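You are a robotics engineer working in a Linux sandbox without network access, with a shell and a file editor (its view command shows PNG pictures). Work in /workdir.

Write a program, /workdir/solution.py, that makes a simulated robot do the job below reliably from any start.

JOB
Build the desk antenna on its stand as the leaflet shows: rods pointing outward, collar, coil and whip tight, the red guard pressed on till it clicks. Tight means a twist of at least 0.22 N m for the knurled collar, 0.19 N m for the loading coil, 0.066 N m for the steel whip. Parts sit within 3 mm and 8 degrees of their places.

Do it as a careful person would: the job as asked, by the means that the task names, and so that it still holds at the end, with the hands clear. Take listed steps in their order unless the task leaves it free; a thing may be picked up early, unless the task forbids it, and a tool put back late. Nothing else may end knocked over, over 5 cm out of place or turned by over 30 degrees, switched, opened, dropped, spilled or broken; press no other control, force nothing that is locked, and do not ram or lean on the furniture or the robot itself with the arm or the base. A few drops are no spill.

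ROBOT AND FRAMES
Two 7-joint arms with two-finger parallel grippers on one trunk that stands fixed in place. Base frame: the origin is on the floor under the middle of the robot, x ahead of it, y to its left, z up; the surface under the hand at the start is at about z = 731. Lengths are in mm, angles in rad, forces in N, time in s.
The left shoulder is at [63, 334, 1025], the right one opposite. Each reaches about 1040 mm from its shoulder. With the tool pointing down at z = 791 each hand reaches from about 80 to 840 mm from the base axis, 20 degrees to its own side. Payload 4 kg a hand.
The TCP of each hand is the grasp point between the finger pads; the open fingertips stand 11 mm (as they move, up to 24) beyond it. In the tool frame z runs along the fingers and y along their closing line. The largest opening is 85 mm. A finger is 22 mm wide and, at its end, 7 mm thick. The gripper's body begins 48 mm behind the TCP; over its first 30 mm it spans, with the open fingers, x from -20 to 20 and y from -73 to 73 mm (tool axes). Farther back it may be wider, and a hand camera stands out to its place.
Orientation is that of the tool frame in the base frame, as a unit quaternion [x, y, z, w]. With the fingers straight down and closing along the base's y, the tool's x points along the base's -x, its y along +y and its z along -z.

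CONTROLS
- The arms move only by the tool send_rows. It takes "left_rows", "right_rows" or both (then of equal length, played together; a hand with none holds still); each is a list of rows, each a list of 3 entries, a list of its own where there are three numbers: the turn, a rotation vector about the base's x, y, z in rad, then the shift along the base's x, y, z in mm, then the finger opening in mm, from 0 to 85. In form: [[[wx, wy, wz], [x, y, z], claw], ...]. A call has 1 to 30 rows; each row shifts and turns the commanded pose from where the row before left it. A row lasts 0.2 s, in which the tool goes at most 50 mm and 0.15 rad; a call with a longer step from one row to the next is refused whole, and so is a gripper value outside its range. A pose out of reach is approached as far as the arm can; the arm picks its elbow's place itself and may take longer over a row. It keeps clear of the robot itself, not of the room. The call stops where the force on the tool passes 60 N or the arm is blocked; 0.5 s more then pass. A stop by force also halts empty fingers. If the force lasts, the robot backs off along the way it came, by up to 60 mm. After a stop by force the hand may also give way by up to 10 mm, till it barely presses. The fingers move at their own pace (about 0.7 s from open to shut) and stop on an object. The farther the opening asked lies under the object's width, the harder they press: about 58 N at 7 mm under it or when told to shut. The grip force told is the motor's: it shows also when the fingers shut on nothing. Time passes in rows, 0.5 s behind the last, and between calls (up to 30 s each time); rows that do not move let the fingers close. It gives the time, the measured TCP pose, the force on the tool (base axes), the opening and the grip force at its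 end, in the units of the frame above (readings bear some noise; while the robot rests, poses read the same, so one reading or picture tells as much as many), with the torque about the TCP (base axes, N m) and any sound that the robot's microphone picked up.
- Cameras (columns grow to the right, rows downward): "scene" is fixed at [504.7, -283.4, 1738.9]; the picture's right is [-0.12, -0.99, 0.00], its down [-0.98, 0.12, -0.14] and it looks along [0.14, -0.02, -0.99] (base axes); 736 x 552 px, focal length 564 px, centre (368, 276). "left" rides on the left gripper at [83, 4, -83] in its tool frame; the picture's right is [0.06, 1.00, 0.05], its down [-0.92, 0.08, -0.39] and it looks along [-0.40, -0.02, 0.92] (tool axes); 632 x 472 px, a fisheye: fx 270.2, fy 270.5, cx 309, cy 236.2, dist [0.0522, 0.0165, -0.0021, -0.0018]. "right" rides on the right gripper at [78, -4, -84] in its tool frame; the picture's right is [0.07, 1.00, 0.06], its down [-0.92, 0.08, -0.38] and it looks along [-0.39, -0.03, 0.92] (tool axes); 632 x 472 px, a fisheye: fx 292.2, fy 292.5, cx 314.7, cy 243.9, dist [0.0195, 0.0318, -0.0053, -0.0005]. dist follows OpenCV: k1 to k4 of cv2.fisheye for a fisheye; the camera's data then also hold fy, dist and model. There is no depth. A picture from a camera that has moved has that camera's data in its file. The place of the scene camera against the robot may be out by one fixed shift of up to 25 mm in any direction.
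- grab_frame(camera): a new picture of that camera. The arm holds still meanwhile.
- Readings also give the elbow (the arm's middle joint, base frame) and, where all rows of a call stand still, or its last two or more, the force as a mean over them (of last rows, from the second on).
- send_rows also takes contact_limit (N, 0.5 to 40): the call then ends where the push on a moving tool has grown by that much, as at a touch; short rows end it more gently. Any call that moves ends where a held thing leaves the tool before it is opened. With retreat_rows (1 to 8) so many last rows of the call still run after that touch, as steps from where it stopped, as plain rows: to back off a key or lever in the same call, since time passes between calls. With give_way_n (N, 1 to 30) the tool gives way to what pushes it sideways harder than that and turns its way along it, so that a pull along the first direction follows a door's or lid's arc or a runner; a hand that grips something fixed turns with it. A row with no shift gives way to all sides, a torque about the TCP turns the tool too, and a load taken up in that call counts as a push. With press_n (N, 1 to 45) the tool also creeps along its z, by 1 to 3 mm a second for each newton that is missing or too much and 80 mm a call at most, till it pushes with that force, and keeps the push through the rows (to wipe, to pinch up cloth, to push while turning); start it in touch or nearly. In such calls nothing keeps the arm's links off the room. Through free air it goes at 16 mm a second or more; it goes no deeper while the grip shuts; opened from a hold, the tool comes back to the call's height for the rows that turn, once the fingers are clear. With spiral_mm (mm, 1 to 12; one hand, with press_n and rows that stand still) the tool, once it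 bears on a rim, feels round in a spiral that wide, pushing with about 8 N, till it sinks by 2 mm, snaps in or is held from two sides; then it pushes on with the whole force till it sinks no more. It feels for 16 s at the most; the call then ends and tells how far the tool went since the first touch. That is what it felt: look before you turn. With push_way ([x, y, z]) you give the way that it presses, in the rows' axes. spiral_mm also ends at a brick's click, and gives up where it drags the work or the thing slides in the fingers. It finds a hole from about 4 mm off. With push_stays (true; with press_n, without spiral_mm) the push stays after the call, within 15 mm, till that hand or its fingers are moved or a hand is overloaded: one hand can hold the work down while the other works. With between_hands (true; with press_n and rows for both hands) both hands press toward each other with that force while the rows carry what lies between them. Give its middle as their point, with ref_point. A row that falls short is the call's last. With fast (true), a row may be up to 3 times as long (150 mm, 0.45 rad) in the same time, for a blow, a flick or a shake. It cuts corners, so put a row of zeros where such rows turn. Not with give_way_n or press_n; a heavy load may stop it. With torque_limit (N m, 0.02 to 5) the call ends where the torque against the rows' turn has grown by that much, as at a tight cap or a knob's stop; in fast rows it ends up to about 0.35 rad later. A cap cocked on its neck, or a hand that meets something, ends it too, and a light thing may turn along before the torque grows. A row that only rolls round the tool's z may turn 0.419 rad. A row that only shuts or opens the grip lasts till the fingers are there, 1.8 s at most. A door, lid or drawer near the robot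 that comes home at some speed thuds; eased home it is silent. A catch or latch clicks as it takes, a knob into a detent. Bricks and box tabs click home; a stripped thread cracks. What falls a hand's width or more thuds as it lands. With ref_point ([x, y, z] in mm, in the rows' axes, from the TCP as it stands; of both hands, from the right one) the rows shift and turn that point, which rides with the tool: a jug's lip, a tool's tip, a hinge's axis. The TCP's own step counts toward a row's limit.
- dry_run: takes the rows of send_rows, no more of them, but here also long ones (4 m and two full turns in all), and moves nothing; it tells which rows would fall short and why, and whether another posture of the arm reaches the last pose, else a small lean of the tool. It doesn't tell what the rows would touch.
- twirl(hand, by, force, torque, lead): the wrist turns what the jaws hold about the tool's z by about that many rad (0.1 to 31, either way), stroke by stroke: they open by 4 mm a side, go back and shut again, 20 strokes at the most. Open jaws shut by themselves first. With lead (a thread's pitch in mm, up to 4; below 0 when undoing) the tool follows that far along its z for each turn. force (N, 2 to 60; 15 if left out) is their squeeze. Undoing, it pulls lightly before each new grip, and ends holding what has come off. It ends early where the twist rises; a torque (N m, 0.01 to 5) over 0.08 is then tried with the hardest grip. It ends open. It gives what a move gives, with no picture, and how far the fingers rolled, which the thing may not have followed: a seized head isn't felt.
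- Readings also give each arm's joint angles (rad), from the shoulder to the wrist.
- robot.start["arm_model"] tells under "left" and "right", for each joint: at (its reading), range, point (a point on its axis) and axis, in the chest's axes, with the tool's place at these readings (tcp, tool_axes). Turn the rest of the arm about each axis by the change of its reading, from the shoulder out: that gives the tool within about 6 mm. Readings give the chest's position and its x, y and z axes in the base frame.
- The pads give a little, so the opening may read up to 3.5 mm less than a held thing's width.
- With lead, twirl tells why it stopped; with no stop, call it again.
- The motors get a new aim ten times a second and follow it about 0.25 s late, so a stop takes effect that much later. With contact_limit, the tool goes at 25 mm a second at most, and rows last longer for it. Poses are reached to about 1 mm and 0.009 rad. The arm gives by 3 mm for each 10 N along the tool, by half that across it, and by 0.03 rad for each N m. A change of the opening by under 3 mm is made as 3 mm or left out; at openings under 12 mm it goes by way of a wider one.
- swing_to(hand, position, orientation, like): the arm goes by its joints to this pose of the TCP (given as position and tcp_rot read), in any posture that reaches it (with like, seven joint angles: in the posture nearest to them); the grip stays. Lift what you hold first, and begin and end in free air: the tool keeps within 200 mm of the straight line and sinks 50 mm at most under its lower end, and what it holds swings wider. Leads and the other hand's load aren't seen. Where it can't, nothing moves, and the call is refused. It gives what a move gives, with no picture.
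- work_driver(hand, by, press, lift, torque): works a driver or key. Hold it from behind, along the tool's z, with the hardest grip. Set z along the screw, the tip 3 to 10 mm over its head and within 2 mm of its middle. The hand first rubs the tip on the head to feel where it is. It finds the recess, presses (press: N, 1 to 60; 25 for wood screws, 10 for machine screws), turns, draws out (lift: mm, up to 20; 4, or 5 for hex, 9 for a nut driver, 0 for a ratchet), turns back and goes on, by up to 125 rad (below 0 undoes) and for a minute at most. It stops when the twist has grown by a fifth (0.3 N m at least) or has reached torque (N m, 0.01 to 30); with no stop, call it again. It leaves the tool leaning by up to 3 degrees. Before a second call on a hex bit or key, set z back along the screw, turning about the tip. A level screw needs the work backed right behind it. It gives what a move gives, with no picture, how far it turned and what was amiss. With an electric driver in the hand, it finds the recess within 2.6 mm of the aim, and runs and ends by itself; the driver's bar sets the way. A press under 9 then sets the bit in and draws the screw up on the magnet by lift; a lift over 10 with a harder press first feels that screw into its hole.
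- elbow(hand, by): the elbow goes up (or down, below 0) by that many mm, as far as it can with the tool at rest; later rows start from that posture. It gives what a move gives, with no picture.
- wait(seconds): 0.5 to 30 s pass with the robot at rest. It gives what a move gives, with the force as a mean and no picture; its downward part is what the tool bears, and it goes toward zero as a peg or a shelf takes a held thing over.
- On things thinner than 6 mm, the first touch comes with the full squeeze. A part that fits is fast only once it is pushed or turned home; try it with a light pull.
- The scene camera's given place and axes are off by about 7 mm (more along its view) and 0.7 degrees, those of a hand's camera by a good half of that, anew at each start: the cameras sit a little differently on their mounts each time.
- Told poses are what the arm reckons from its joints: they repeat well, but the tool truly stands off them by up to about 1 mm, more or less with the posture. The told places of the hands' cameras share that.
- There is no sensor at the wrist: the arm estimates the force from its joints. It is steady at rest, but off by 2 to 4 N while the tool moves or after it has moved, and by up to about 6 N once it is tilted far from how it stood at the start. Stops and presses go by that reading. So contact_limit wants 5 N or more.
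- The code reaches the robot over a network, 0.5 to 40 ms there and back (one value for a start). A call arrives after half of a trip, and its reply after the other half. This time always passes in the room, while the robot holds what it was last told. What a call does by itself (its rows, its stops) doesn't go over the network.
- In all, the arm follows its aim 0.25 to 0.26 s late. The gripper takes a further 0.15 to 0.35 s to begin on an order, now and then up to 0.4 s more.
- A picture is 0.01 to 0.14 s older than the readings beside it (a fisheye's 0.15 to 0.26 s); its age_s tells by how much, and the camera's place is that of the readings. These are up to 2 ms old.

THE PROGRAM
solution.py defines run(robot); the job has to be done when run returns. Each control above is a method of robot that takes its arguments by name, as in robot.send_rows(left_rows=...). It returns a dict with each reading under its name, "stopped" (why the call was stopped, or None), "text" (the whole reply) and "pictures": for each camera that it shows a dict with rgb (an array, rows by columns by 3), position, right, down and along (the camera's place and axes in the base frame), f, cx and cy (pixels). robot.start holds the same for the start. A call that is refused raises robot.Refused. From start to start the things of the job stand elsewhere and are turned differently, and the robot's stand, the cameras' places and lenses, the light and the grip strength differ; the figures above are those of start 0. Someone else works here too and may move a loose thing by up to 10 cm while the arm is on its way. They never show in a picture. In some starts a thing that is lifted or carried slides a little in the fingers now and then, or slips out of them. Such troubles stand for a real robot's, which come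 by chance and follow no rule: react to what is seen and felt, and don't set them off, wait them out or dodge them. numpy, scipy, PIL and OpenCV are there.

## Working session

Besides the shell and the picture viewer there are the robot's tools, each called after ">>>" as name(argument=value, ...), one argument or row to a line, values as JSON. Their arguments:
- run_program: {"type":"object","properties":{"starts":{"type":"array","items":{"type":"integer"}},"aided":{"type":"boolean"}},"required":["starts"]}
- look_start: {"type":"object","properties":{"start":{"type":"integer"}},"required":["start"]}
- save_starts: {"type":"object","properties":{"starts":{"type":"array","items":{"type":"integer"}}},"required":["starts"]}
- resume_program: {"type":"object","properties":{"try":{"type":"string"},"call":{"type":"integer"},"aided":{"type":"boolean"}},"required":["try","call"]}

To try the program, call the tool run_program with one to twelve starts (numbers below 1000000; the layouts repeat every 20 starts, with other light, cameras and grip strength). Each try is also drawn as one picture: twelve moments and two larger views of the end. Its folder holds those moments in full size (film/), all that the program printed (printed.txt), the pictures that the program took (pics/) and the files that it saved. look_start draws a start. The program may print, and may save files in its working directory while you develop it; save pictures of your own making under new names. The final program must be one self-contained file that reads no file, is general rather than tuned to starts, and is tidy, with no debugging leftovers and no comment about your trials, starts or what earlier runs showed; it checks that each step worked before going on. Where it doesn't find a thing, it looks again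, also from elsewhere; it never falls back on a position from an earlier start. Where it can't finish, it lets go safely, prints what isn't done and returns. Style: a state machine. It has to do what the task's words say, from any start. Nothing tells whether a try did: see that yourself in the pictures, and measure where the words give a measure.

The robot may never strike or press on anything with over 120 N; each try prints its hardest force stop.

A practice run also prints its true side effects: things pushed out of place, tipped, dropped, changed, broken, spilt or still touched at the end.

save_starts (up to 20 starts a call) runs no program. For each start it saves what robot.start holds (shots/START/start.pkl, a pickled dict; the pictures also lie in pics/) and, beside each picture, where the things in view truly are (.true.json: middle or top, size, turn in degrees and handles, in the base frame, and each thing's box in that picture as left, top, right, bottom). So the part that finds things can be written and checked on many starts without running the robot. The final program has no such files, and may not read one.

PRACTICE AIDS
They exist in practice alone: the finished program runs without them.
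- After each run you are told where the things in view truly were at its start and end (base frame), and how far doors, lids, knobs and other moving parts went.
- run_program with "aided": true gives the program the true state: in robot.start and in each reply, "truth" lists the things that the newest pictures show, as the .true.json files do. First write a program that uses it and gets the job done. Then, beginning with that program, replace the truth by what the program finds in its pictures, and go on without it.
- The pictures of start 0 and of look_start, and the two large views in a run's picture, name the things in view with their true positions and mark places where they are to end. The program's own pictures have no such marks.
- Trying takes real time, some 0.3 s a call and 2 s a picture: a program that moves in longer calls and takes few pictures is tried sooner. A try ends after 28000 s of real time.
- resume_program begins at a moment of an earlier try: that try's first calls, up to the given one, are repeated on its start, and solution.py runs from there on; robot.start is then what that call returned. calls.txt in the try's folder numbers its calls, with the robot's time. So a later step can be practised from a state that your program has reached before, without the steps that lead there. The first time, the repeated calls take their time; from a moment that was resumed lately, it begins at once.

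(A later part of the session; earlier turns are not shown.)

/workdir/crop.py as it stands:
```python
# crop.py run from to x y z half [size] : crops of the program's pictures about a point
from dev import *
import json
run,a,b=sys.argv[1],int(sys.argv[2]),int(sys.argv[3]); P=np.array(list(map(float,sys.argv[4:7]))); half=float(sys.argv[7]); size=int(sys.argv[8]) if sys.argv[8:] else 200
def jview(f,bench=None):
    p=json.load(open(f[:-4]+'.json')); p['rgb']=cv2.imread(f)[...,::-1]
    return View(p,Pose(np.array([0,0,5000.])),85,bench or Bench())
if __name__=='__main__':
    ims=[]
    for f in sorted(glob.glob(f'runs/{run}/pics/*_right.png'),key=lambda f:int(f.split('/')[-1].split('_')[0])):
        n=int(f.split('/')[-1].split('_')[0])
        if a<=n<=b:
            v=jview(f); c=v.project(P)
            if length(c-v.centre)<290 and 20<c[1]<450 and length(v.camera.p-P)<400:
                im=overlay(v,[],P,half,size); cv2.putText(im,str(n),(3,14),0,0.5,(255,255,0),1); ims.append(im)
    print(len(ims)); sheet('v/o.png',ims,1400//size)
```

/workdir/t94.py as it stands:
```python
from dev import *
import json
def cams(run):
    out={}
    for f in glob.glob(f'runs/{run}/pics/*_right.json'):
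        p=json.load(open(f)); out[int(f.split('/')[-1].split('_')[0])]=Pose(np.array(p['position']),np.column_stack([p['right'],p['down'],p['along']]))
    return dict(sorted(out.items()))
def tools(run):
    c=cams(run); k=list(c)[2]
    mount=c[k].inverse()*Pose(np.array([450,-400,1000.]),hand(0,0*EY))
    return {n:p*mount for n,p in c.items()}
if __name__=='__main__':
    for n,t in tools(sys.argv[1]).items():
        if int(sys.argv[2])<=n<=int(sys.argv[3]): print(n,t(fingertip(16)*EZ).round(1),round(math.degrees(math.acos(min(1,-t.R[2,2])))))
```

>>> run_program(
  starts=[241,242,243,246,247,248,249,250,251,252,254,257],
)

```text
start 241: the program ran to its end; ended at 1306 s after 780 calls; force stops 0; side effects: none; picture: runs/045_start241/film.png
truly, at the start (base frame, mm): antenna stand middle [686.0, -423.0, 828.0], turned 10.0 degrees; copper sleeve middle [545.0, -357.0, 769.0], turned -114.0 degrees; cross hub middle [454.0, -204.0, 751.0], turned 26.0 degrees; radial rod middle [577.0, -766.0, 755.0], turned -81.0 degrees; radial rod middle [411.0, -673.0, 756.0], turned 24.0 degrees; radial rod middle [474.0, -885.0, 755.0], turned -117.0 degrees; radial rod middle [597.0, -560.0, 755.0], turned 115.0 degrees; clamp disc middle [690.0, -851.0, 749.0], turned -104.0 degrees; insulator middle [808.0, -226.0, 751.0], turned -4.0 degrees; knurled collar middle [640.0, -236.0, 749.0], turned 142.0 degrees; loading coil middle [557.0, -189.0, 755.0], turned 160.0 degrees; steel whip middle [678.0, -731.0, 797.0], turned -169.0 degrees; tip guard middle [447.0, -395.0, 749.0], turned -149.0 degrees; radial holder middle [489.0, -652.0, 751.0], turned -146.0 degrees; training pack middle [590.0, -13.0, 781.0], turned -119.0 degrees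; training pack middle [628.0, -34.0, 781.0], turned -119.0 degrees
truly, at the end (base frame, mm): antenna stand middle [684.0, -420.0, 828.0], turned 9.0 degrees; copper sleeve middle [685.0, -421.0, 793.0], turned 9.0 degrees; cross hub middle [684.0, -421.0, 833.0], turned -172.0 degrees; radial rod middle [693.0, -492.0, 841.0], turned -83.0 degrees; radial rod middle [756.0, -411.0, 841.0], turned 7.0 degrees; radial rod middle [675.0, -349.0, 841.0], turned 97.0 degrees; radial rod middle [613.0, -430.0, 841.0], turned -173.0 degrees; clamp disc middle [685.0, -421.0, 863.0], turned -3.0 degrees; insulator middle [685.0, -421.0, 895.0], turned 44.0 degrees; knurled collar middle [684.0, -420.0, 878.0], turned -100.0 degrees; loading coil middle [684.0, -420.0, 932.0], turned 169.0 degrees; steel whip middle [684.0, -420.0, 1000.0], turned 5.0 degrees; tip guard middle [684.0, -420.0, 1049.0], turned -77.0 degrees; radial holder middle [489.0, -652.0, 751.0], turned -146.0 degrees; whip holder middle [678.0, -731.0, 751.0], turned -101.0 degrees
sleeve: in place
hub: in place
rod: in place
rod, pick: the part slipped out of the fingers
rod: in place
rod: in place
rod: in place
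disc: in place
collar: twisted with 0.71 +- 0.08 N m
collar: in place
insulator: in place
coil: twisted with 0.83 +- 0.11 N m
coil: in place
whip: twisted with 0.47 +- 0.08 N m
whip: in place
guard, pick: the guard is no longer where it was
guard: in place
The antenna is built.

start 242: the program ran to its end; ended at 1301 s after 815 calls; force stops 0; side effects: none; picture: runs/045_start242/film.png
truly, at the start (base frame, mm): antenna stand middle [497.0, -319.0, 806.0], turned 178.0 degrees; copper sleeve middle [466.0, -523.0, 755.0], turned 121.0 degrees; cross hub middle [782.0, -212.0, 739.0], turned -100.0 degrees; radial rod middle [603.0, -500.0, 742.0], turned -171.0 degrees; radial rod middle [743.0, -574.0, 742.0], turned -87.0 degrees; radial rod middle [650.0, -596.0, 742.0], turned 46.0 degrees; radial rod middle [744.0, -337.0, 742.0], turned -139.0 degrees; clamp disc middle [449.0, -93.0, 737.0], turned -161.0 degrees; insulator middle [777.0, -31.0, 739.0], turned -16.0 degrees; knurled collar middle [554.0, -122.0, 737.0], turned -38.0 degrees; loading coil middle [483.0, -189.0, 742.0], turned 50.0 degrees; steel whip middle [812.0, -543.0, 779.0], turned 62.0 degrees; tip guard middle [698.0, -533.0, 737.0], turned 86.0 degrees; training pack middle [597.0, 91.0, 773.0], turned -112.0 degrees; training pack middle [640.0, 74.0, 773.0], turned -112.0 degrees; power supply middle [469.0, 228.0, 748.0], turned -85.0 degrees
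truly, at the end (base frame, mm): antenna stand middle [493.0, -316.0, 806.0], turned -180.0 degrees; copper sleeve middle [493.0, -316.0, 775.0], turned 171.0 degrees; cross hub middle [493.0, -317.0, 810.0], turned -1.0 degrees; radial rod middle [430.0, -315.0, 818.0], turned 177.0 degrees; radial rod middle [556.0, -318.0, 818.0], turned -1.0 degrees; radial rod middle [490.0, -380.0, 818.0], turned -92.0 degrees; radial rod middle [494.0, -254.0, 818.0], turned 89.0 degrees; clamp disc middle [492.0, -317.0, 836.0], turned -139.0 degrees; insulator middle [493.0, -316.0, 865.0], turned -13.0 degrees; knurled collar middle [493.0, -316.0, 850.0], turned 49.0 degrees; loading coil middle [493.0, -316.0, 897.0], turned -119.0 degrees; steel whip middle [493.0, -316.0, 957.0], turned -134.0 degrees; tip guard middle [493.0, -316.0, 999.0], turned -107.0 degrees; radial holder middle [524.0, -556.0, 739.0], turned -93.0 degrees; cooling fan middle [602.0, 299.0, 750.0], turned -124.0 degrees; power supply middle [469.0, 228.0, 748.0], turned -85.0 degrees
sleeve: in place
hub: in place
rod: in place
rod: in place
rod: in place
rod: in place
disc, pick: the disc is no longer where it was
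disc: in place
collar: twisted with 0.61 +- 0.06 N m
collar: in place
insulator: in place
coil: twisted with 0.44 +- 0.07 N m
coil: in place
whip: twisted with 0.42 +- 0.08 N m
whip: in place
guard: in place
The antenna is built.

start 243: the program ran to its end; ended at 1568 s after 993 calls; force stops 0; side effects: none; picture: runs/045_start243/film.png
truly, at the start (base frame, mm): antenna stand middle [658.0, -255.0, 820.0], turned -179.0 degrees; copper sleeve middle [690.0, -416.0, 768.0], turned -163.0 degrees; cross hub middle [446.0, -309.0, 752.0], turned 127.0 degrees; radial rod middle [510.0, -130.0, 756.0], turned -176.0 degrees; radial rod middle [747.0, -631.0, 756.0], turned 160.0 degrees; radial rod middle [591.0, -643.0, 756.0], turned -73.0 degrees; radial rod middle [799.0, -368.0, 756.0], turned 8.0 degrees; clamp disc middle [368.0, -67.0, 750.0], turned 147.0 degrees; insulator middle [737.0, 71.0, 752.0], turned 84.0 degrees; knurled collar middle [685.0, -2.0, 750.0], turned 169.0 degrees; loading coil middle [777.0, -152.0, 756.0], turned -171.0 degrees; steel whip middle [768.0, -568.0, 793.0], turned -152.0 degrees; tip guard middle [506.0, -244.0, 750.0], turned 168.0 degrees; radial holder middle [595.0, -478.0, 752.0], turned 85.0 degrees; training pack middle [556.0, 120.0, 786.0], turned -72.0 degrees; training pack middle [600.0, 134.0, 786.0], turned -72.0 degrees
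truly, at the end (base frame, mm): antenna stand middle [657.0, -253.0, 820.0], turned 180.0 degrees; copper sleeve middle [657.0, -253.0, 789.0], turned -116.0 degrees; cross hub middle [658.0, -253.0, 824.0], turned -91.0 degrees; radial rod middle [594.0, -252.0, 832.0], turned 179.0 degrees; radial rod middle [657.0, -318.0, 832.0], turned -91.0 degrees; radial rod middle [659.0, -189.0, 832.0], turned 89.0 degrees; radial rod middle [722.0, -255.0, 832.0], turned -1.0 degrees; clamp disc middle [657.0, -254.0, 851.0], turned -28.0 degrees; insulator middle [657.0, -253.0, 880.0], turned -50.0 degrees; knurled collar middle [657.0, -253.0, 864.0], turned -25.0 degrees; loading coil middle [657.0, -253.0, 913.0], turned -107.0 degrees; steel whip middle [657.0, -253.0, 973.0], turned 141.0 degrees; tip guard middle [657.0, -253.0, 1017.0], turned 14.0 degrees; radial holder middle [582.0, -495.0, 752.0], turned 100.0 degrees; power supply middle [461.0, 247.0, 760.0], turned -89.0 degrees; circuit card middle [695.0, 431.0, 769.0], turned -78.0 degrees
sleeve, carry: the part slipped out of the fingers
sleeve: in place
hub: in place
rod: in place
rod: in place
rod: in place
rod: in place
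disc: in place
collar: twisted with 0.59 +- 0.07 N m
collar: in place
insulator: in place
coil, pick: the coil is no longer where it was
coil: twisted with 0.48 +- 0.07 N m
coil: in place
whip: twisted with 0.35 +- 0.08 N m
whip: in place
guard, pick: the guard is no longer where it was
guard: in place
The antenna is built.

start 246: the program ran to its end; ended at 1344 s after 841 calls; force stops 0; side effects: none; picture: runs/045_start246/film.png
truly, at the start (base frame, mm): antenna stand middle [562.0, -307.0, 820.0], turned -26.0 degrees; copper sleeve middle [644.0, 29.0, 767.0], turned -30.0 degrees; cross hub middle [434.0, -276.0, 751.0], turned 89.0 degrees; radial rod middle [669.0, -410.0, 754.0], turned -86.0 degrees; radial rod middle [492.0, -412.0, 754.0], turned 180.0 degrees; radial rod middle [713.0, -405.0, 754.0], turned -77.0 degrees; radial rod middle [617.0, -568.0, 754.0], turned 129.0 degrees; clamp disc middle [665.0, -128.0, 749.0], turned -152.0 degrees; insulator middle [556.0, -160.0, 751.0], turned -165.0 degrees; knurled collar middle [375.0, -116.0, 749.0], turned -48.0 degrees; loading coil middle [701.0, -267.0, 754.0], turned -168.0 degrees; steel whip middle [744.0, -552.0, 792.0], turned -51.0 degrees; tip guard middle [438.0, -470.0, 749.0], turned -168.0 degrees; training pack middle [527.0, 18.0, 783.0], turned -44.0 degrees; training pack middle [558.0, 49.0, 783.0], turned -44.0 degrees; training pack middle [588.0, 80.0, 783.0], turned -44.0 degrees
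truly, at the end (base frame, mm): antenna stand middle [559.0, -305.0, 820.0], turned -27.0 degrees; copper sleeve middle [559.0, -304.0, 788.0], turned -57.0 degrees; cross hub middle [560.0, -305.0, 824.0], turned 62.0 degrees; radial rod middle [617.0, -335.0, 832.0], turned -28.0 degrees; radial rod middle [590.0, -247.0, 832.0], turned 62.0 degrees; radial rod middle [530.0, -362.0, 831.0], turned -118.0 degrees; radial rod middle [503.0, -274.0, 832.0], turned 152.0 degrees; clamp disc middle [560.0, -305.0, 851.0], turned 45.0 degrees; insulator middle [559.0, -305.0, 880.0], turned 89.0 degrees; knurled collar middle [559.0, -305.0, 864.0], turned 45.0 degrees; loading coil middle [559.0, -305.0, 913.0], turned -147.0 degrees; steel whip middle [559.0, -305.0, 975.0], turned 140.0 degrees; tip guard middle [559.0, -305.0, 1018.0], turned -117.0 degrees; radial holder middle [540.0, -528.0, 751.0], turned -84.0 degrees; cooling fan middle [540.0, 298.0, 761.0], turned -87.0 degrees; power supply middle [440.0, 249.0, 760.0], turned -75.0 degrees
sleeve: in place
hub: in place
rod: in place
rod: in place
rod: in place
rod: in place
disc: in place
collar: twisted with 0.69 +- 0.08 N m
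collar: in place
insulator: in place
coil: twisted with 0.70 +- 0.11 N m
coil: in place
whip: twisted with 0.55 +- 0.11 N m
whip: in place
guard: in place
The antenna is built.

start 247: the program ran to its end; ended at 1235 s after 778 calls; force stops 0; side effects: none; picture: runs/045_start247/film.png
truly, at the start (base frame, mm): antenna stand middle [734.0, -236.0, 820.0], turned -104.0 degrees; copper sleeve middle [714.0, -86.0, 769.0], turned 165.0 degrees; cross hub middle [819.0, -83.0, 753.0], turned -13.0 degrees; radial rod middle [592.0, -143.0, 757.0], turned 6.0 degrees; radial rod middle [596.0, -232.0, 757.0], turned -147.0 degrees; radial rod middle [513.0, -545.0, 757.0], turned -176.0 degrees; radial rod middle [700.0, -512.0, 757.0], turned -70.0 degrees; clamp disc middle [566.0, -338.0, 751.0], turned 36.0 degrees; insulator middle [786.0, -340.0, 753.0], turned 133.0 degrees; knurled collar middle [555.0, -104.0, 751.0], turned -44.0 degrees; loading coil middle [490.0, -80.0, 757.0], turned -85.0 degrees; steel whip middle [790.0, -542.0, 794.0], turned 62.0 degrees; tip guard middle [388.0, -359.0, 751.0], turned 13.0 degrees; training pack middle [651.0, 56.0, 787.0], turned -42.0 degrees; training pack middle [681.0, 89.0, 787.0], turned -42.0 degrees; capacitor middle [636.0, 187.0, 762.0], turned -140.0 degrees
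truly, at the end (base frame, mm): antenna stand middle [729.0, -234.0, 820.0], turned -108.0 degrees; copper sleeve middle [729.0, -235.0, 790.0], turned 27.0 degrees; cross hub middle [729.0, -234.0, 825.0], turned 71.0 degrees; radial rod middle [750.0, -175.0, 832.0], turned 71.0 degrees; radial rod middle [670.0, -215.0, 832.0], turned 161.0 degrees; radial rod middle [709.0, -294.0, 832.0], turned -109.0 degrees; radial rod middle [788.0, -255.0, 832.0], turned -19.0 degrees; clamp disc middle [729.0, -235.0, 851.0], turned -28.0 degrees; insulator middle [729.0, -234.0, 879.0], turned 160.0 degrees; knurled collar middle [729.0, -234.0, 864.0], turned 74.0 degrees; loading coil middle [728.0, -234.0, 911.0], turned 102.0 degrees; steel whip middle [728.0, -234.0, 971.0], turned -68.0 degrees; tip guard middle [728.0, -234.0, 1013.0], turned -124.0 degrees; radial holder middle [635.0, -496.0, 754.0], turned -67.0 degrees; power supply middle [534.0, 299.0, 761.0], turned -51.0 degrees; whip holder middle [790.0, -542.0, 753.0], turned -58.0 degrees
sleeve: in place
hub: in place
rod: in place
rod: in place
rod: in place
rod: in place
disc: in place
collar: twisted with 0.98 +- 0.11 N m
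collar: in place
insulator: in place
coil: twisted with 0.59 +- 0.08 N m
coil: in place
whip: twisted with 0.42 +- 0.08 N m
whip: in place
guard: in place
The antenna is built.

start 248: the program ran to its end; ended at 1362 s after 835 calls; force stops 0; side effects: none; picture: runs/045_start248/film.png
truly, at the start (base frame, mm): antenna stand middle [710.0, -550.0, 817.0], turned -93.0 degrees; copper sleeve middle [662.0, -346.0, 766.0], turned -50.0 degrees; cross hub middle [695.0, -183.0, 751.0], turned 132.0 degrees; radial rod middle [516.0, -692.0, 754.0], turned -110.0 degrees; radial rod middle [578.0, -453.0, 754.0], turned -90.0 degrees; radial rod middle [354.0, -603.0, 754.0], turned -137.0 degrees; radial rod middle [449.0, -383.0, 754.0], turned -119.0 degrees; clamp disc middle [495.0, -216.0, 749.0], turned -109.0 degrees; insulator middle [576.0, -363.0, 751.0], turned 5.0 degrees; knurled collar middle [530.0, -153.0, 749.0], turned -155.0 degrees; loading coil middle [511.0, -387.0, 754.0], turned 90.0 degrees; steel whip middle [689.0, -729.0, 791.0], turned -61.0 degrees; tip guard middle [685.0, -427.0, 749.0], turned -84.0 degrees; radial holder middle [468.0, -634.0, 751.0], turned -94.0 degrees; power supply middle [536.0, 155.0, 760.0], turned -91.0 degrees; training pack middle [642.0, -92.0, 785.0], turned -59.0 degrees
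truly, at the end (base frame, mm): antenna stand middle [697.0, -525.0, 817.0], turned -99.0 degrees; copper sleeve middle [697.0, -524.0, 787.0], turned -40.0 degrees; cross hub middle [696.0, -525.0, 821.0], turned 170.0 degrees; radial rod middle [706.0, -464.0, 828.0], turned 80.0 degrees; radial rod middle [685.0, -586.0, 828.0], turned -100.0 degrees; radial rod middle [757.0, -535.0, 828.0], turned -10.0 degrees; radial rod middle [635.0, -515.0, 829.0], turned 170.0 degrees; clamp disc middle [696.0, -525.0, 847.0], turned 108.0 degrees; insulator middle [697.0, -524.0, 875.0], turned -136.0 degrees; knurled collar middle [697.0, -525.0, 860.0], turned 58.0 degrees; loading coil middle [697.0, -525.0, 907.0], turned 117.0 degrees; steel whip middle [697.0, -525.0, 966.0], turned 76.0 degrees; tip guard middle [697.0, -525.0, 1007.0], turned 61.0 degrees; radial holder middle [468.0, -634.0, 751.0], turned -94.0 degrees; whip holder middle [689.0, -729.0, 751.0], turned -87.0 degrees; power supply middle [536.0, 155.0, 760.0], turned -91.0 degrees
sleeve: in place
hub: in place
rod: in place
rod: in place
rod: in place
rod: in place
disc: in place
collar: twisted with 0.60 +- 0.07 N m
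collar: in place
insulator: in place
coil: twisted with 0.67 +- 0.11 N m
coil: in place
whip: twisted with 0.22 +- 0.05 N m
whip: in place
guard: in place
The antenna is built.

start 249: the program ran to its end; ended at 1416 s after 910 calls; force stops 0; side effects: none; picture: runs/045_start249/film.png
truly, at the start (base frame, mm): antenna stand middle [463.0, -427.0, 814.0], turned -161.0 degrees; copper sleeve middle [629.0, -102.0, 762.0], turned -27.0 degrees; cross hub middle [479.0, -183.0, 746.0], turned 53.0 degrees; radial rod middle [335.0, -585.0, 749.0], turned -146.0 degrees; radial rod middle [673.0, -303.0, 749.0], turned 5.0 degrees; radial rod middle [696.0, -709.0, 749.0], turned -63.0 degrees; radial rod middle [452.0, -582.0, 749.0], turned -84.0 degrees; clamp disc middle [601.0, -544.0, 744.0], turned -56.0 degrees; insulator middle [631.0, -373.0, 746.0], turned 112.0 degrees; knurled collar middle [674.0, -172.0, 744.0], turned -179.0 degrees; loading coil middle [701.0, -522.0, 749.0], turned 93.0 degrees; steel whip middle [596.0, -677.0, 787.0], turned 74.0 degrees; tip guard middle [597.0, -243.0, 744.0], turned -90.0 degrees; power supply middle [596.0, 102.0, 753.0], turned -124.0 degrees; radial holder middle [524.0, -653.0, 746.0], turned -107.0 degrees; whip holder middle [596.0, -677.0, 746.0], turned -92.0 degrees
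truly, at the end (base frame, mm): antenna stand middle [462.0, -420.0, 814.0], turned -159.0 degrees; copper sleeve middle [463.0, -420.0, 783.0], turned 172.0 degrees; cross hub middle [462.0, -420.0, 818.0], turned 20.0 degrees; radial rod middle [484.0, -481.0, 826.0], turned -70.0 degrees; radial rod middle [441.0, -360.0, 826.0], turned 110.0 degrees; radial rod middle [402.0, -442.0, 826.0], turned -161.0 degrees; radial rod middle [523.0, -398.0, 826.0], turned 20.0 degrees; clamp disc middle [462.0, -420.0, 845.0], turned -52.0 degrees; insulator middle [462.0, -420.0, 874.0], turned -139.0 degrees; knurled collar middle [462.0, -420.0, 858.0], turned 162.0 degrees; loading coil middle [462.0, -420.0, 907.0], turned 159.0 degrees; steel whip middle [462.0, -419.0, 968.0], turned 41.0 degrees; tip guard middle [462.0, -419.0, 1011.0], turned -100.0 degrees; radial holder middle [524.0, -653.0, 746.0], turned -107.0 degrees; whip holder middle [596.0, -677.0, 746.0], turned -92.0 degrees
sleeve: in place
hub: in place
rod: in place
rod: in place
rod: in place
rod: in place
disc: in place
collar: twisted with 0.30 +- 0.03 N m
collar: in place
insulator: in place
coil: twisted with 0.39 +- 0.06 N m
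coil: in place
whip: twisted with 0.26 +- 0.05 N m
whip: in place
guard: in place
The antenna is built.

start 250: the program ran to its end; ended at 1277 s after 804 calls; force stops 0; side effects: none; picture: runs/045_start250/film.png
truly, at the start (base frame, mm): antenna stand middle [465.0, -380.0, 817.0], turned 147.0 degrees; copper sleeve middle [428.0, -471.0, 763.0], turned -37.0 degrees; cross hub middle [581.0, -433.0, 746.0], turned -23.0 degrees; radial rod middle [683.0, -310.0, 750.0], turned -109.0 degrees; radial rod middle [628.0, -547.0, 750.0], turned -20.0 degrees; radial rod middle [711.0, -425.0, 750.0], turned 136.0 degrees; radial rod middle [515.0, -725.0, 750.0], turned -167.0 degrees; clamp disc middle [440.0, -37.0, 744.0], turned 148.0 degrees; insulator middle [501.0, -211.0, 746.0], turned -37.0 degrees; knurled collar middle [543.0, -195.0, 744.0], turned 121.0 degrees; loading coil middle [687.0, -196.0, 750.0], turned -54.0 degrees; steel whip middle [601.0, -654.0, 789.0], turned -133.0 degrees; tip guard middle [586.0, -360.0, 744.0], turned 124.0 degrees; radial holder middle [483.0, -607.0, 746.0], turned -91.0 degrees; training pack middle [624.0, 5.0, 783.0], turned -54.0 degrees; training pack middle [664.0, 34.0, 783.0], turned -54.0 degrees
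truly, at the end (base frame, mm): antenna stand middle [464.0, -378.0, 817.0], turned 148.0 degrees; copper sleeve middle [464.0, -377.0, 785.0], turned 81.0 degrees; cross hub middle [464.0, -377.0, 821.0], turned -34.0 degrees; radial rod middle [427.0, -432.0, 829.0], turned -124.0 degrees; radial rod middle [518.0, -415.0, 829.0], turned -35.0 degrees; radial rod middle [501.0, -322.0, 829.0], turned 56.0 degrees; radial rod middle [409.0, -340.0, 829.0], turned 146.0 degrees; clamp disc middle [464.0, -378.0, 849.0], turned 67.0 degrees; insulator middle [464.0, -378.0, 879.0], turned -165.0 degrees; knurled collar middle [464.0, -378.0, 863.0], turned 51.0 degrees; loading coil middle [464.0, -378.0, 913.0], turned 110.0 degrees; steel whip middle [464.0, -378.0, 976.0], turned -109.0 degrees; tip guard middle [463.0, -378.0, 1021.0], turned -125.0 degrees; radial holder middle [483.0, -607.0, 746.0], turned -91.0 degrees; whip holder middle [601.0, -654.0, 746.0], turned -103.0 degrees; cooling fan middle [601.0, 228.0, 757.0], turned -117.0 degrees
sleeve: in place
hub: in place
rod, carry: the part slipped out of the fingers
rod: in place
rod: in place
rod: in place
rod: in place
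disc: in place
collar: twisted with 0.66 +- 0.08 N m
collar: in place
insulator: in place
coil: twisted with 0.50 +- 0.08 N m
coil: in place
whip: twisted with 0.35 +- 0.07 N m
whip: in place
guard: in place
The antenna is built.

start 251: the program ran to its end; ended at 1259 s after 754 calls; force stops 0; side effects: none; picture: runs/045_start251/film.png
truly, at the start (base frame, mm): antenna stand middle [679.0, -483.0, 827.0], turned 177.0 degrees; copper sleeve middle [494.0, -519.0, 769.0], turned -102.0 degrees; cross hub middle [624.0, -173.0, 751.0], turned -154.0 degrees; radial rod middle [498.0, -280.0, 755.0], turned 76.0 degrees; radial rod middle [343.0, -717.0, 755.0], turned -92.0 degrees; radial rod middle [299.0, -566.0, 755.0], turned 176.0 degrees; radial rod middle [651.0, -686.0, 755.0], turned -115.0 degrees; clamp disc middle [682.0, -307.0, 748.0], turned -73.0 degrees; insulator middle [573.0, -297.0, 751.0], turned 156.0 degrees; knurled collar middle [722.0, -379.0, 748.0], turned -34.0 degrees; loading coil middle [603.0, -384.0, 755.0], turned -2.0 degrees; steel whip middle [576.0, -754.0, 797.0], turned -151.0 degrees; tip guard middle [729.0, -655.0, 748.0], turned 2.0 degrees; training pack middle [628.0, -14.0, 782.0], turned -111.0 degrees; radial holder middle [515.0, -693.0, 751.0], turned -161.0 degrees; training pack middle [669.0, -29.0, 782.0], turned -111.0 degrees
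truly, at the end (base frame, mm): antenna stand middle [645.0, -462.0, 827.0], turned 177.0 degrees; copper sleeve middle [646.0, -462.0, 792.0], turned 60.0 degrees; cross hub middle [645.0, -462.0, 832.0], turned -3.0 degrees; radial rod middle [640.0, -533.0, 840.0], turned -94.0 degrees; radial rod middle [650.0, -391.0, 841.0], turned 87.0 degrees; radial rod middle [574.0, -458.0, 840.0], turned 177.0 degrees; radial rod middle [717.0, -466.0, 840.0], turned -4.0 degrees; clamp disc middle [646.0, -463.0, 862.0], turned 43.0 degrees; insulator middle [646.0, -462.0, 894.0], turned 90.0 degrees; knurled collar middle [645.0, -462.0, 877.0], turned 74.0 degrees; loading coil middle [645.0, -462.0, 931.0], turned 136.0 degrees; steel whip middle [645.0, -463.0, 999.0], turned -153.0 degrees; tip guard middle [645.0, -463.0, 1047.0], turned 102.0 degrees; radial holder middle [515.0, -693.0, 751.0], turned -161.0 degrees; whip holder middle [576.0, -754.0, 751.0], turned -84.0 degrees
sleeve: in place
hub: in place
rod: in place
rod: in place
rod: in place
rod: in place
disc: in place
collar: twisted with 0.78 +- 0.11 N m
collar: in place
insulator: in place
coil: twisted with 0.43 +- 0.07 N m
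coil: in place
whip: twisted with 0.30 +- 0.07 N m
whip: in place
guard: in place
The antenna is built.

start 252: the program ran to its end; ended at 1197 s after 737 calls; force stops 0; side effects: none; picture: runs/045_start252/film.png
truly, at the start (base frame, mm): antenna stand middle [602.0, -389.0, 814.0], turned -84.0 degrees; copper sleeve middle [470.0, -255.0, 760.0], turned -74.0 degrees; cross hub middle [731.0, -177.0, 744.0], turned 16.0 degrees; radial rod middle [767.0, -402.0, 748.0], turned 59.0 degrees; radial rod middle [515.0, -575.0, 748.0], turned 103.0 degrees; radial rod middle [386.0, -352.0, 748.0], turned 117.0 degrees; radial rod middle [588.0, -749.0, 748.0], turned -113.0 degrees; clamp disc middle [511.0, -141.0, 742.0], turned -61.0 degrees; insulator middle [551.0, -249.0, 744.0], turned 166.0 degrees; knurled collar middle [746.0, -115.0, 742.0], turned -161.0 degrees; loading coil middle [701.0, -622.0, 748.0], turned -80.0 degrees; steel whip middle [752.0, -598.0, 786.0], turned 118.0 degrees; tip guard middle [680.0, -126.0, 742.0], turned -69.0 degrees; radial holder middle [544.0, -584.0, 744.0], turned -49.0 degrees; power supply middle [514.0, 159.0, 752.0], turned -137.0 degrees; whip holder middle [752.0, -598.0, 744.0], turned -65.0 degrees
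truly, at the end (base frame, mm): antenna stand middle [600.0, -386.0, 814.0], turned -86.0 degrees; copper sleeve middle [600.0, -386.0, 782.0], turned -99.0 degrees; cross hub middle [600.0, -387.0, 818.0], turned 4.0 degrees; radial rod middle [604.0, -453.0, 826.0], turned -86.0 degrees; radial rod middle [595.0, -322.0, 826.0], turned 94.0 degrees; radial rod middle [534.0, -392.0, 826.0], turned -176.0 degrees; radial rod middle [665.0, -382.0, 826.0], turned 4.0 degrees; clamp disc middle [599.0, -387.0, 846.0], turned -117.0 degrees; insulator middle [599.0, -387.0, 875.0], turned -30.0 degrees; knurled collar middle [600.0, -386.0, 859.0], turned -103.0 degrees; loading coil middle [600.0, -386.0, 909.0], turned -135.0 degrees; steel whip middle [600.0, -386.0, 971.0], turned -14.0 degrees; tip guard middle [600.0, -386.0, 1015.0], turned -103.0 degrees; radial holder middle [544.0, -584.0, 744.0], turned -49.0 degrees; power supply middle [514.0, 159.0, 752.0], turned -137.0 degrees
sleeve: in place
hub: in place
rod: in place
rod: in place
rod: in place
rod: in place
disc, pick: the disc is no longer where it was
disc: in place
collar: twisted with 0.77 +- 0.11 N m
collar: in place
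insulator: in place
coil: twisted with 0.51 +- 0.08 N m
coil: in place
whip: twisted with 0.38 +- 0.08 N m
whip: in place
guard: in place
The antenna is built.

start 254: the program ran to its end; ended at 1329 s after 843 calls; force stops 0; side effects: none; picture: runs/045_start254/film.png
truly, at the start (base frame, mm): antenna stand middle [656.0, -274.0, 804.0], turned -96.0 degrees; copper sleeve middle [819.0, -247.0, 751.0], turned -143.0 degrees; cross hub middle [448.0, -236.0, 735.0], turned -63.0 degrees; radial rod middle [728.0, -690.0, 739.0], turned 25.0 degrees; radial rod middle [718.0, -499.0, 739.0], turned -6.0 degrees; radial rod middle [551.0, -388.0, 739.0], turned -105.0 degrees; radial rod middle [421.0, -589.0, 739.0], turned 121.0 degrees; clamp disc middle [709.0, -62.0, 733.0], turned 72.0 degrees; insulator middle [650.0, -415.0, 735.0], turned -78.0 degrees; knurled collar middle [609.0, -95.0, 733.0], turned 65.0 degrees; loading coil middle [604.0, -169.0, 739.0], turned 2.0 degrees; steel whip middle [834.0, -575.0, 777.0], turned 88.0 degrees; tip guard middle [565.0, -8.0, 733.0], turned 49.0 degrees; radial holder middle [561.0, -569.0, 735.0], turned -115.0 degrees; training pack middle [679.0, 90.0, 768.0], turned -107.0 degrees; training pack middle [722.0, 77.0, 768.0], turned -107.0 degrees
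truly, at the end (base frame, mm): antenna stand middle [654.0, -273.0, 804.0], turned -95.0 degrees; copper sleeve middle [654.0, -273.0, 773.0], turned -164.0 degrees; cross hub middle [654.0, -273.0, 809.0], turned 85.0 degrees; radial rod middle [590.0, -266.0, 816.0], turned 174.0 degrees; radial rod middle [719.0, -280.0, 817.0], turned -7.0 degrees; radial rod middle [661.0, -209.0, 817.0], turned 84.0 degrees; radial rod middle [647.0, -338.0, 816.0], turned -97.0 degrees; clamp disc middle [654.0, -274.0, 836.0], turned 20.0 degrees; insulator middle [653.0, -273.0, 865.0], turned 106.0 degrees; knurled collar middle [654.0, -273.0, 849.0], turned 83.0 degrees; loading coil middle [654.0, -273.0, 898.0], turned 107.0 degrees; steel whip middle [653.0, -273.0, 960.0], turned -58.0 degrees; tip guard middle [653.0, -273.0, 1004.0], turned 115.0 degrees; radial holder middle [561.0, -569.0, 735.0], turned -115.0 degrees; power supply middle [551.0, 245.0, 742.0], turned -52.0 degrees; cooling fan middle [657.0, 247.0, 745.0], turned -54.0 degrees
sleeve: in place
hub: in place
rod: in place
rod: in place
rod: in place
rod: in place
disc: in place
collar: twisted with 0.28 +- 0.04 N m
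collar: in place
insulator: in place
coil: twisted with 0.43 +- 0.07 N m
coil: in place
whip: twisted with 0.28 +- 0.06 N m
whip: in place
guard: in place
The antenna is built.

start 257: the program ran to its end; ended at 1301 s after 820 calls; force stops 0; side effects: none; picture: runs/045_start257/film.png
truly, at the start (base frame, mm): antenna stand middle [667.0, -349.0, 822.0], turned 146.0 degrees; copper sleeve middle [530.0, -193.0, 768.0], turned 116.0 degrees; cross hub middle [529.0, -350.0, 752.0], turned -88.0 degrees; radial rod middle [336.0, -323.0, 755.0], turned 160.0 degrees; radial rod middle [436.0, -401.0, 755.0], turned -77.0 degrees; radial rod middle [575.0, -495.0, 748.0], turned 109.0 degrees; radial rod middle [336.0, -625.0, 755.0], turned -132.0 degrees; clamp disc middle [505.0, -112.0, 750.0], turned -38.0 degrees; insulator middle [663.0, -117.0, 752.0], turned -66.0 degrees; knurled collar middle [794.0, -132.0, 750.0], turned 62.0 degrees; loading coil middle [715.0, -198.0, 755.0], turned -177.0 degrees; steel whip middle [594.0, -650.0, 794.0], turned -129.0 degrees; tip guard middle [697.0, -580.0, 750.0], turned 51.0 degrees; training pack middle [587.0, -33.0, 788.0], turned -32.0 degrees; training pack middle [613.0, 8.0, 788.0], turned -32.0 degrees; training pack middle [639.0, 50.0, 788.0], turned -32.0 degrees
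truly, at the end (base frame, mm): antenna stand middle [663.0, -344.0, 822.0], turned 148.0 degrees; copper sleeve middle [663.0, -344.0, 790.0], turned -81.0 degrees; cross hub middle [663.0, -345.0, 826.0], turned 57.0 degrees; radial rod middle [609.0, -308.0, 834.0], turned 146.0 degrees; radial rod middle [699.0, -290.0, 834.0], turned 57.0 degrees; radial rod middle [718.0, -381.0, 834.0], turned -34.0 degrees; radial rod middle [626.0, -399.0, 834.0], turned -124.0 degrees; clamp disc middle [662.0, -344.0, 853.0], turned -117.0 degrees; insulator middle [662.0, -344.0, 882.0], turned -117.0 degrees; knurled collar middle [663.0, -344.0, 867.0], turned -173.0 degrees; loading coil middle [663.0, -344.0, 916.0], turned 104.0 degrees; steel whip middle [663.0, -344.0, 979.0], turned -12.0 degrees; tip guard middle [663.0, -344.0, 1023.0], turned 132.0 degrees; radial holder middle [530.0, -589.0, 752.0], turned -159.0 degrees; whip holder middle [594.0, -650.0, 752.0], turned -95.0 degrees; power supply middle [467.0, 222.0, 759.0], turned -63.0 degrees
sleeve: in place
hub: in place
rod, pick: the rod is no longer where it was
rod: in place
rod: in place
rod: in place
rod: in place
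disc: in place
collar: twisted with 0.63 +- 0.07 N m
collar: in place
insulator: in place
coil: twisted with 0.64 +- 0.11 N m
coil: in place
whip: twisted with 0.51 +- 0.11 N m
whip: in place
guard: in place
The antenna is built.
```

```bash
cd /workdir && cmp solution.py final_044.py && cmp solution.py runs/045_start257/solution.py && echo same; grep -nE "^(import|from) " solution.py; echo ---; grep -nEi "open\(|pickle|imread|imwrite|np\.(load|save)|truth|debug|todo|trial|earlier run|start [0-9]" solution.py; echo ---; grep -n "print(" solution.py
python3 - <<'E'
import numpy as np
# end truth of run 045: stand xyz; sleeve, hub, disc, collar, insulator, coil, whip, guard xyz; rod z and yaws; hub yaw; stand at start
D={241:((684,-420,828),[(685,-421,793),(684,-421,833),(685,-421,863),(684,-420,878),(685,-421,895),(684,-420,932),(684,-420,1000),(684,-420,1049)],(841,841,841,841),(-83,7,97,-173),-172,(686,-423)),
242:((493,-316,806),[(493,-316,775),(493,-317,810),(492,-317,836),(493,-316,850),(493,-316,865),(493,-316,897),(493,-316,957),(493,-316,999)],(818,)*4,(177,-1,-92,89),-1,(497,-319)),
243:((657,-253,820),[(657,-253,789),(658,-253,824),(657,-254,851),(657,-253,864),(657,-253,880),(657,-253,913),(657,-253,973),(657,-253,1017)],(832,)*4,(179,-91,89,-1),-91,(658,-255)),
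246:((559,-305,820),[(559,-304,788),(560,-305,824),(560,-305,851),(559,-305,864),(559,-305,880),(559,-305,913),(559,-305,975),(559,-305,1018)],(832,832,831,832),(-28,62,-118,152),62,(562,-307)),
247:((729,-234,820),[(729,-235,790),(729,-234,825),(729,-235,851),(729,-234,864),(729,-234,879),(728,-234,911),(728,-234,971),(728,-234,1013)],(832,)*4,(71,161,-109,-19),71,(734,-236)),
248:((697,-525,817),[(697,-524,787),(696,-525,821),(696,-525,847),(697,-525,860),(697,-524,875),(697,-525,907),(697,-525,966),(697,-525,1007)],(828,828,828,829),(80,-100,-10,170),170,(710,-550)),
249:((462,-420,814),[(463,-420,783),(462,-420,818),(462,-420,845),(462,-420,858),(462,-420,874),(462,-420,907),(462,-419,968),(462,-419,1011)],(826,)*4,(-70,110,-161,20),20,(463,-427)),
250:((464,-378,817),[(464,-377,785),(464,-377,821),(464,-378,849),(464,-378,863),(464,-378,879),(464,-378,913),(464,-378,976),(463,-378,1021)],(829,)*4,(-124,-35,56,146),-34,(465,-380)),
251:((645,-462,827),[(646,-462,792),(645,-462,832),(646,-463,862),(645,-462,877),(646,-462,894),(645,-462,931),(645,-463,999),(645,-463,1047)],(840,841,840,840),(-94,87,177,-4),-3,(679,-483)),
252:((600,-386,814),[(600,-386,782),(600,-387,818),(599,-387,846),(600,-386,859),(599,-387,875),(600,-386,909),(600,-386,971),(600,-386,1015)],(826,)*4,(-86,94,-176,4),4,(602,-389)),
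254:((654,-273,804),[(654,-273,773),(654,-273,809),(654,-274,836),(654,-273,849),(653,-273,865),(654,-273,898),(653,-273,960),(653,-273,1004)],(816,817,817,816),(174,-7,84,-97),85,(656,-274)),
257:((663,-344,822),[(663,-344,790),(663,-345,826),(662,-344,853),(663,-344,867),(662,-344,882),(663,-344,916),(663,-344,979),(663,-344,1023)],(834,)*4,(146,57,-34,-124),57,(667,-349))}
nom=np.array([81,49,85,113,127,143,177.5,242,287,93,93,93,93])
for s,(st,P,rz,ry,hy,s0) in D.items():
    P=np.array(P); z=np.r_[st[2],P[:,2],rz]; k,t=np.polyfit(nom,z,1)
    print(s,'scale %.3f'%k,'height err %.1f'%abs(z-k*nom-t).max(),'off axis %.1f'%np.linalg.norm(P[:,:2]-st[:2],axis=1).max(),'rod yaw',max(abs((y-hy+45)%90-45) for y in ry),'stand moved %.0f'%np.hypot(st[0]-s0[0],st[1]-s0[1]))
E
python3 t94.py 042_start243 55 150 | tr '\n' ';'; python3 crop.py 042_start243 10 150 590 -485 752 130 280
```

```text
same
10:import contextlib
11:import copy
12:import itertools
13:import math
14:from dataclasses import dataclass, field, replace
15:from enum import Enum
16:from functools import cached_property
18:import cv2
19:import numpy as np
20:from scipy import ndimage
21:from scipy.spatial import cKDTree
22:from scipy.spatial.transform import Rotation
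---
---
1627:                print(f'{self.step.kind.name}, {state.name.lower()}: {trouble}')
2269:                print('{}: twisted with {:.2f} +- {:.2f} N m'.format(self.step.kind.name, *gauge.surest()))
2356:            print(f'{part.kind.name}: in place')
2475:        print('The antenna is built.')
2479:        print(f'Stopped: {reason}. Not done:', undone or 'tidying up')
241 scale 1.072 height err 0.9 off axis 1.4 rod yaw 1 stand moved 4
242 scale 0.937 height err 1.4 off axis 1.4 rod yaw 2 stand moved 5
243 scale 0.954 height err 0.9 off axis 1.0 rod yaw 0 stand moved 2
246 scale 0.963 height err 1.1 off axis 1.0 rod yaw 0 stand moved 4
247 scale 0.935 height err 0.8 off axis 1.0 rod yaw 0 stand moved 5
248 scale 0.924 height err 0.7 off axis 1.0 rod yaw 0 stand moved 28
249 scale 0.956 height err 0.7 off axis 1.0 rod yaw 1 stand moved 7
250 scale 0.990 height err 0.5 off axis 1.0 rod yaw 1 stand moved 2
251 scale 1.068 height err 1.2 off axis 1.4 rod yaw 1 stand moved 40
252 scale 0.976 height err 0.9 off axis 1.4 rod yaw 0 stand moved 4
254 scale 0.967 height err 0.7 off axis 1.0 rod yaw 2 stand moved 2
257 scale 0.976 height err 0.8 off axis 1.0 rod yaw 1 stand moved 6
0Traceback (most recent call last):
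  File "/workdir/t94.py", line 13, in <module>
    for n,t in tools(sys.argv[1]).items():
               ~~~~~^^^^^^^^^^^^^
  File "/workdir/t94.py", line 9, in tools
    c=cams(run); k=list(c)[2]
                   ~~~~~~~^^^
IndexError: list index out of range
Traceback (most recent call last):
  File "/workdir/crop.py", line 16, in <module>
    print(len(ims)); sheet('v/o.png',ims,1400//size)
                     ~~~~~^^^^^^^^^^^^^^^^^^^^^^^^^^
  File "/workdir/dev.py", line 31, in sheet
    ims=list(ims); ims+=[ims[0]*0]*(-len(ims)%cols)
                         ~~~^^^
IndexError: list index out of range
```

View /workdir/runs/045_start243/film.png

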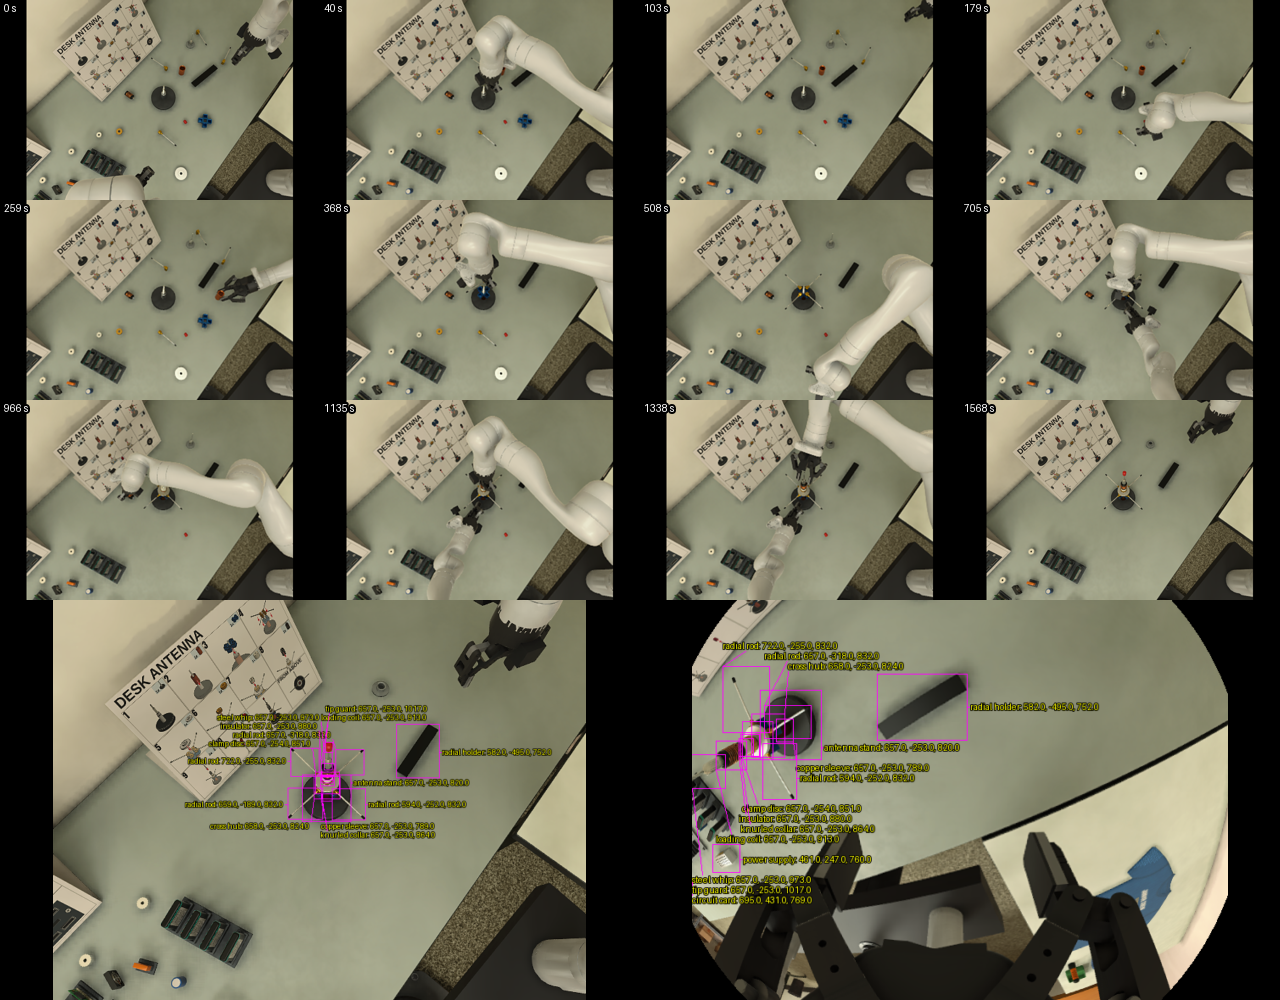

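```bash
cd /workdir && cmp solution.py final_044.py && echo same && python3 -m py_compile solution.py && echo compiles && wc -l solution.py && grep -nE "open\(|np\.load|pickle|imread|imwrite|truth|\.save\(" solution.py; grep -nE "^(import|from) " solution.py; sed -n 1,30p solution.py
```

```text
same
compiles
2479 solution.py
10:import contextlib
11:import copy
12:import itertools
13:import math
14:from dataclasses import dataclass, field, replace
15:from enum import Enum
16:from functools import cached_property
18:import cv2
19:import numpy as np
20:from scipy import ndimage
21:from scipy.spatial import cKDTree
22:from scipy.spatial.transform import Rotation
"""Builds the desk antenna on its stand.

The right hand finds, fetches and mounts the parts; the left one holds the stand down while they are screwed tight.
The parts are found by fitting solid models to pictures of the hand camera, whose mounting is first calibrated on
the stand. A part that cannot be mounted as it lies is first stood up or put in a roomier place, and the stand is
slid a little where the hands could not work at it otherwise. A part that gets lost is searched for.

Lengths are in mm, and angles in rad unless they are multiplied by DEG.
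"""
import contextlib
import copy
import itertools
import math
from dataclasses import dataclass, field, replace
from enum import Enum
from functools import cached_property

import cv2
import numpy as np
from scipy import ndimage
from scipy.spatial import cKDTree
from scipy.spatial.transform import Rotation

DEG = math.pi / 180
EX, EY, EZ = np.eye(3)


# ---------------------------------------------------------------- geometry

def turn(vector):
```

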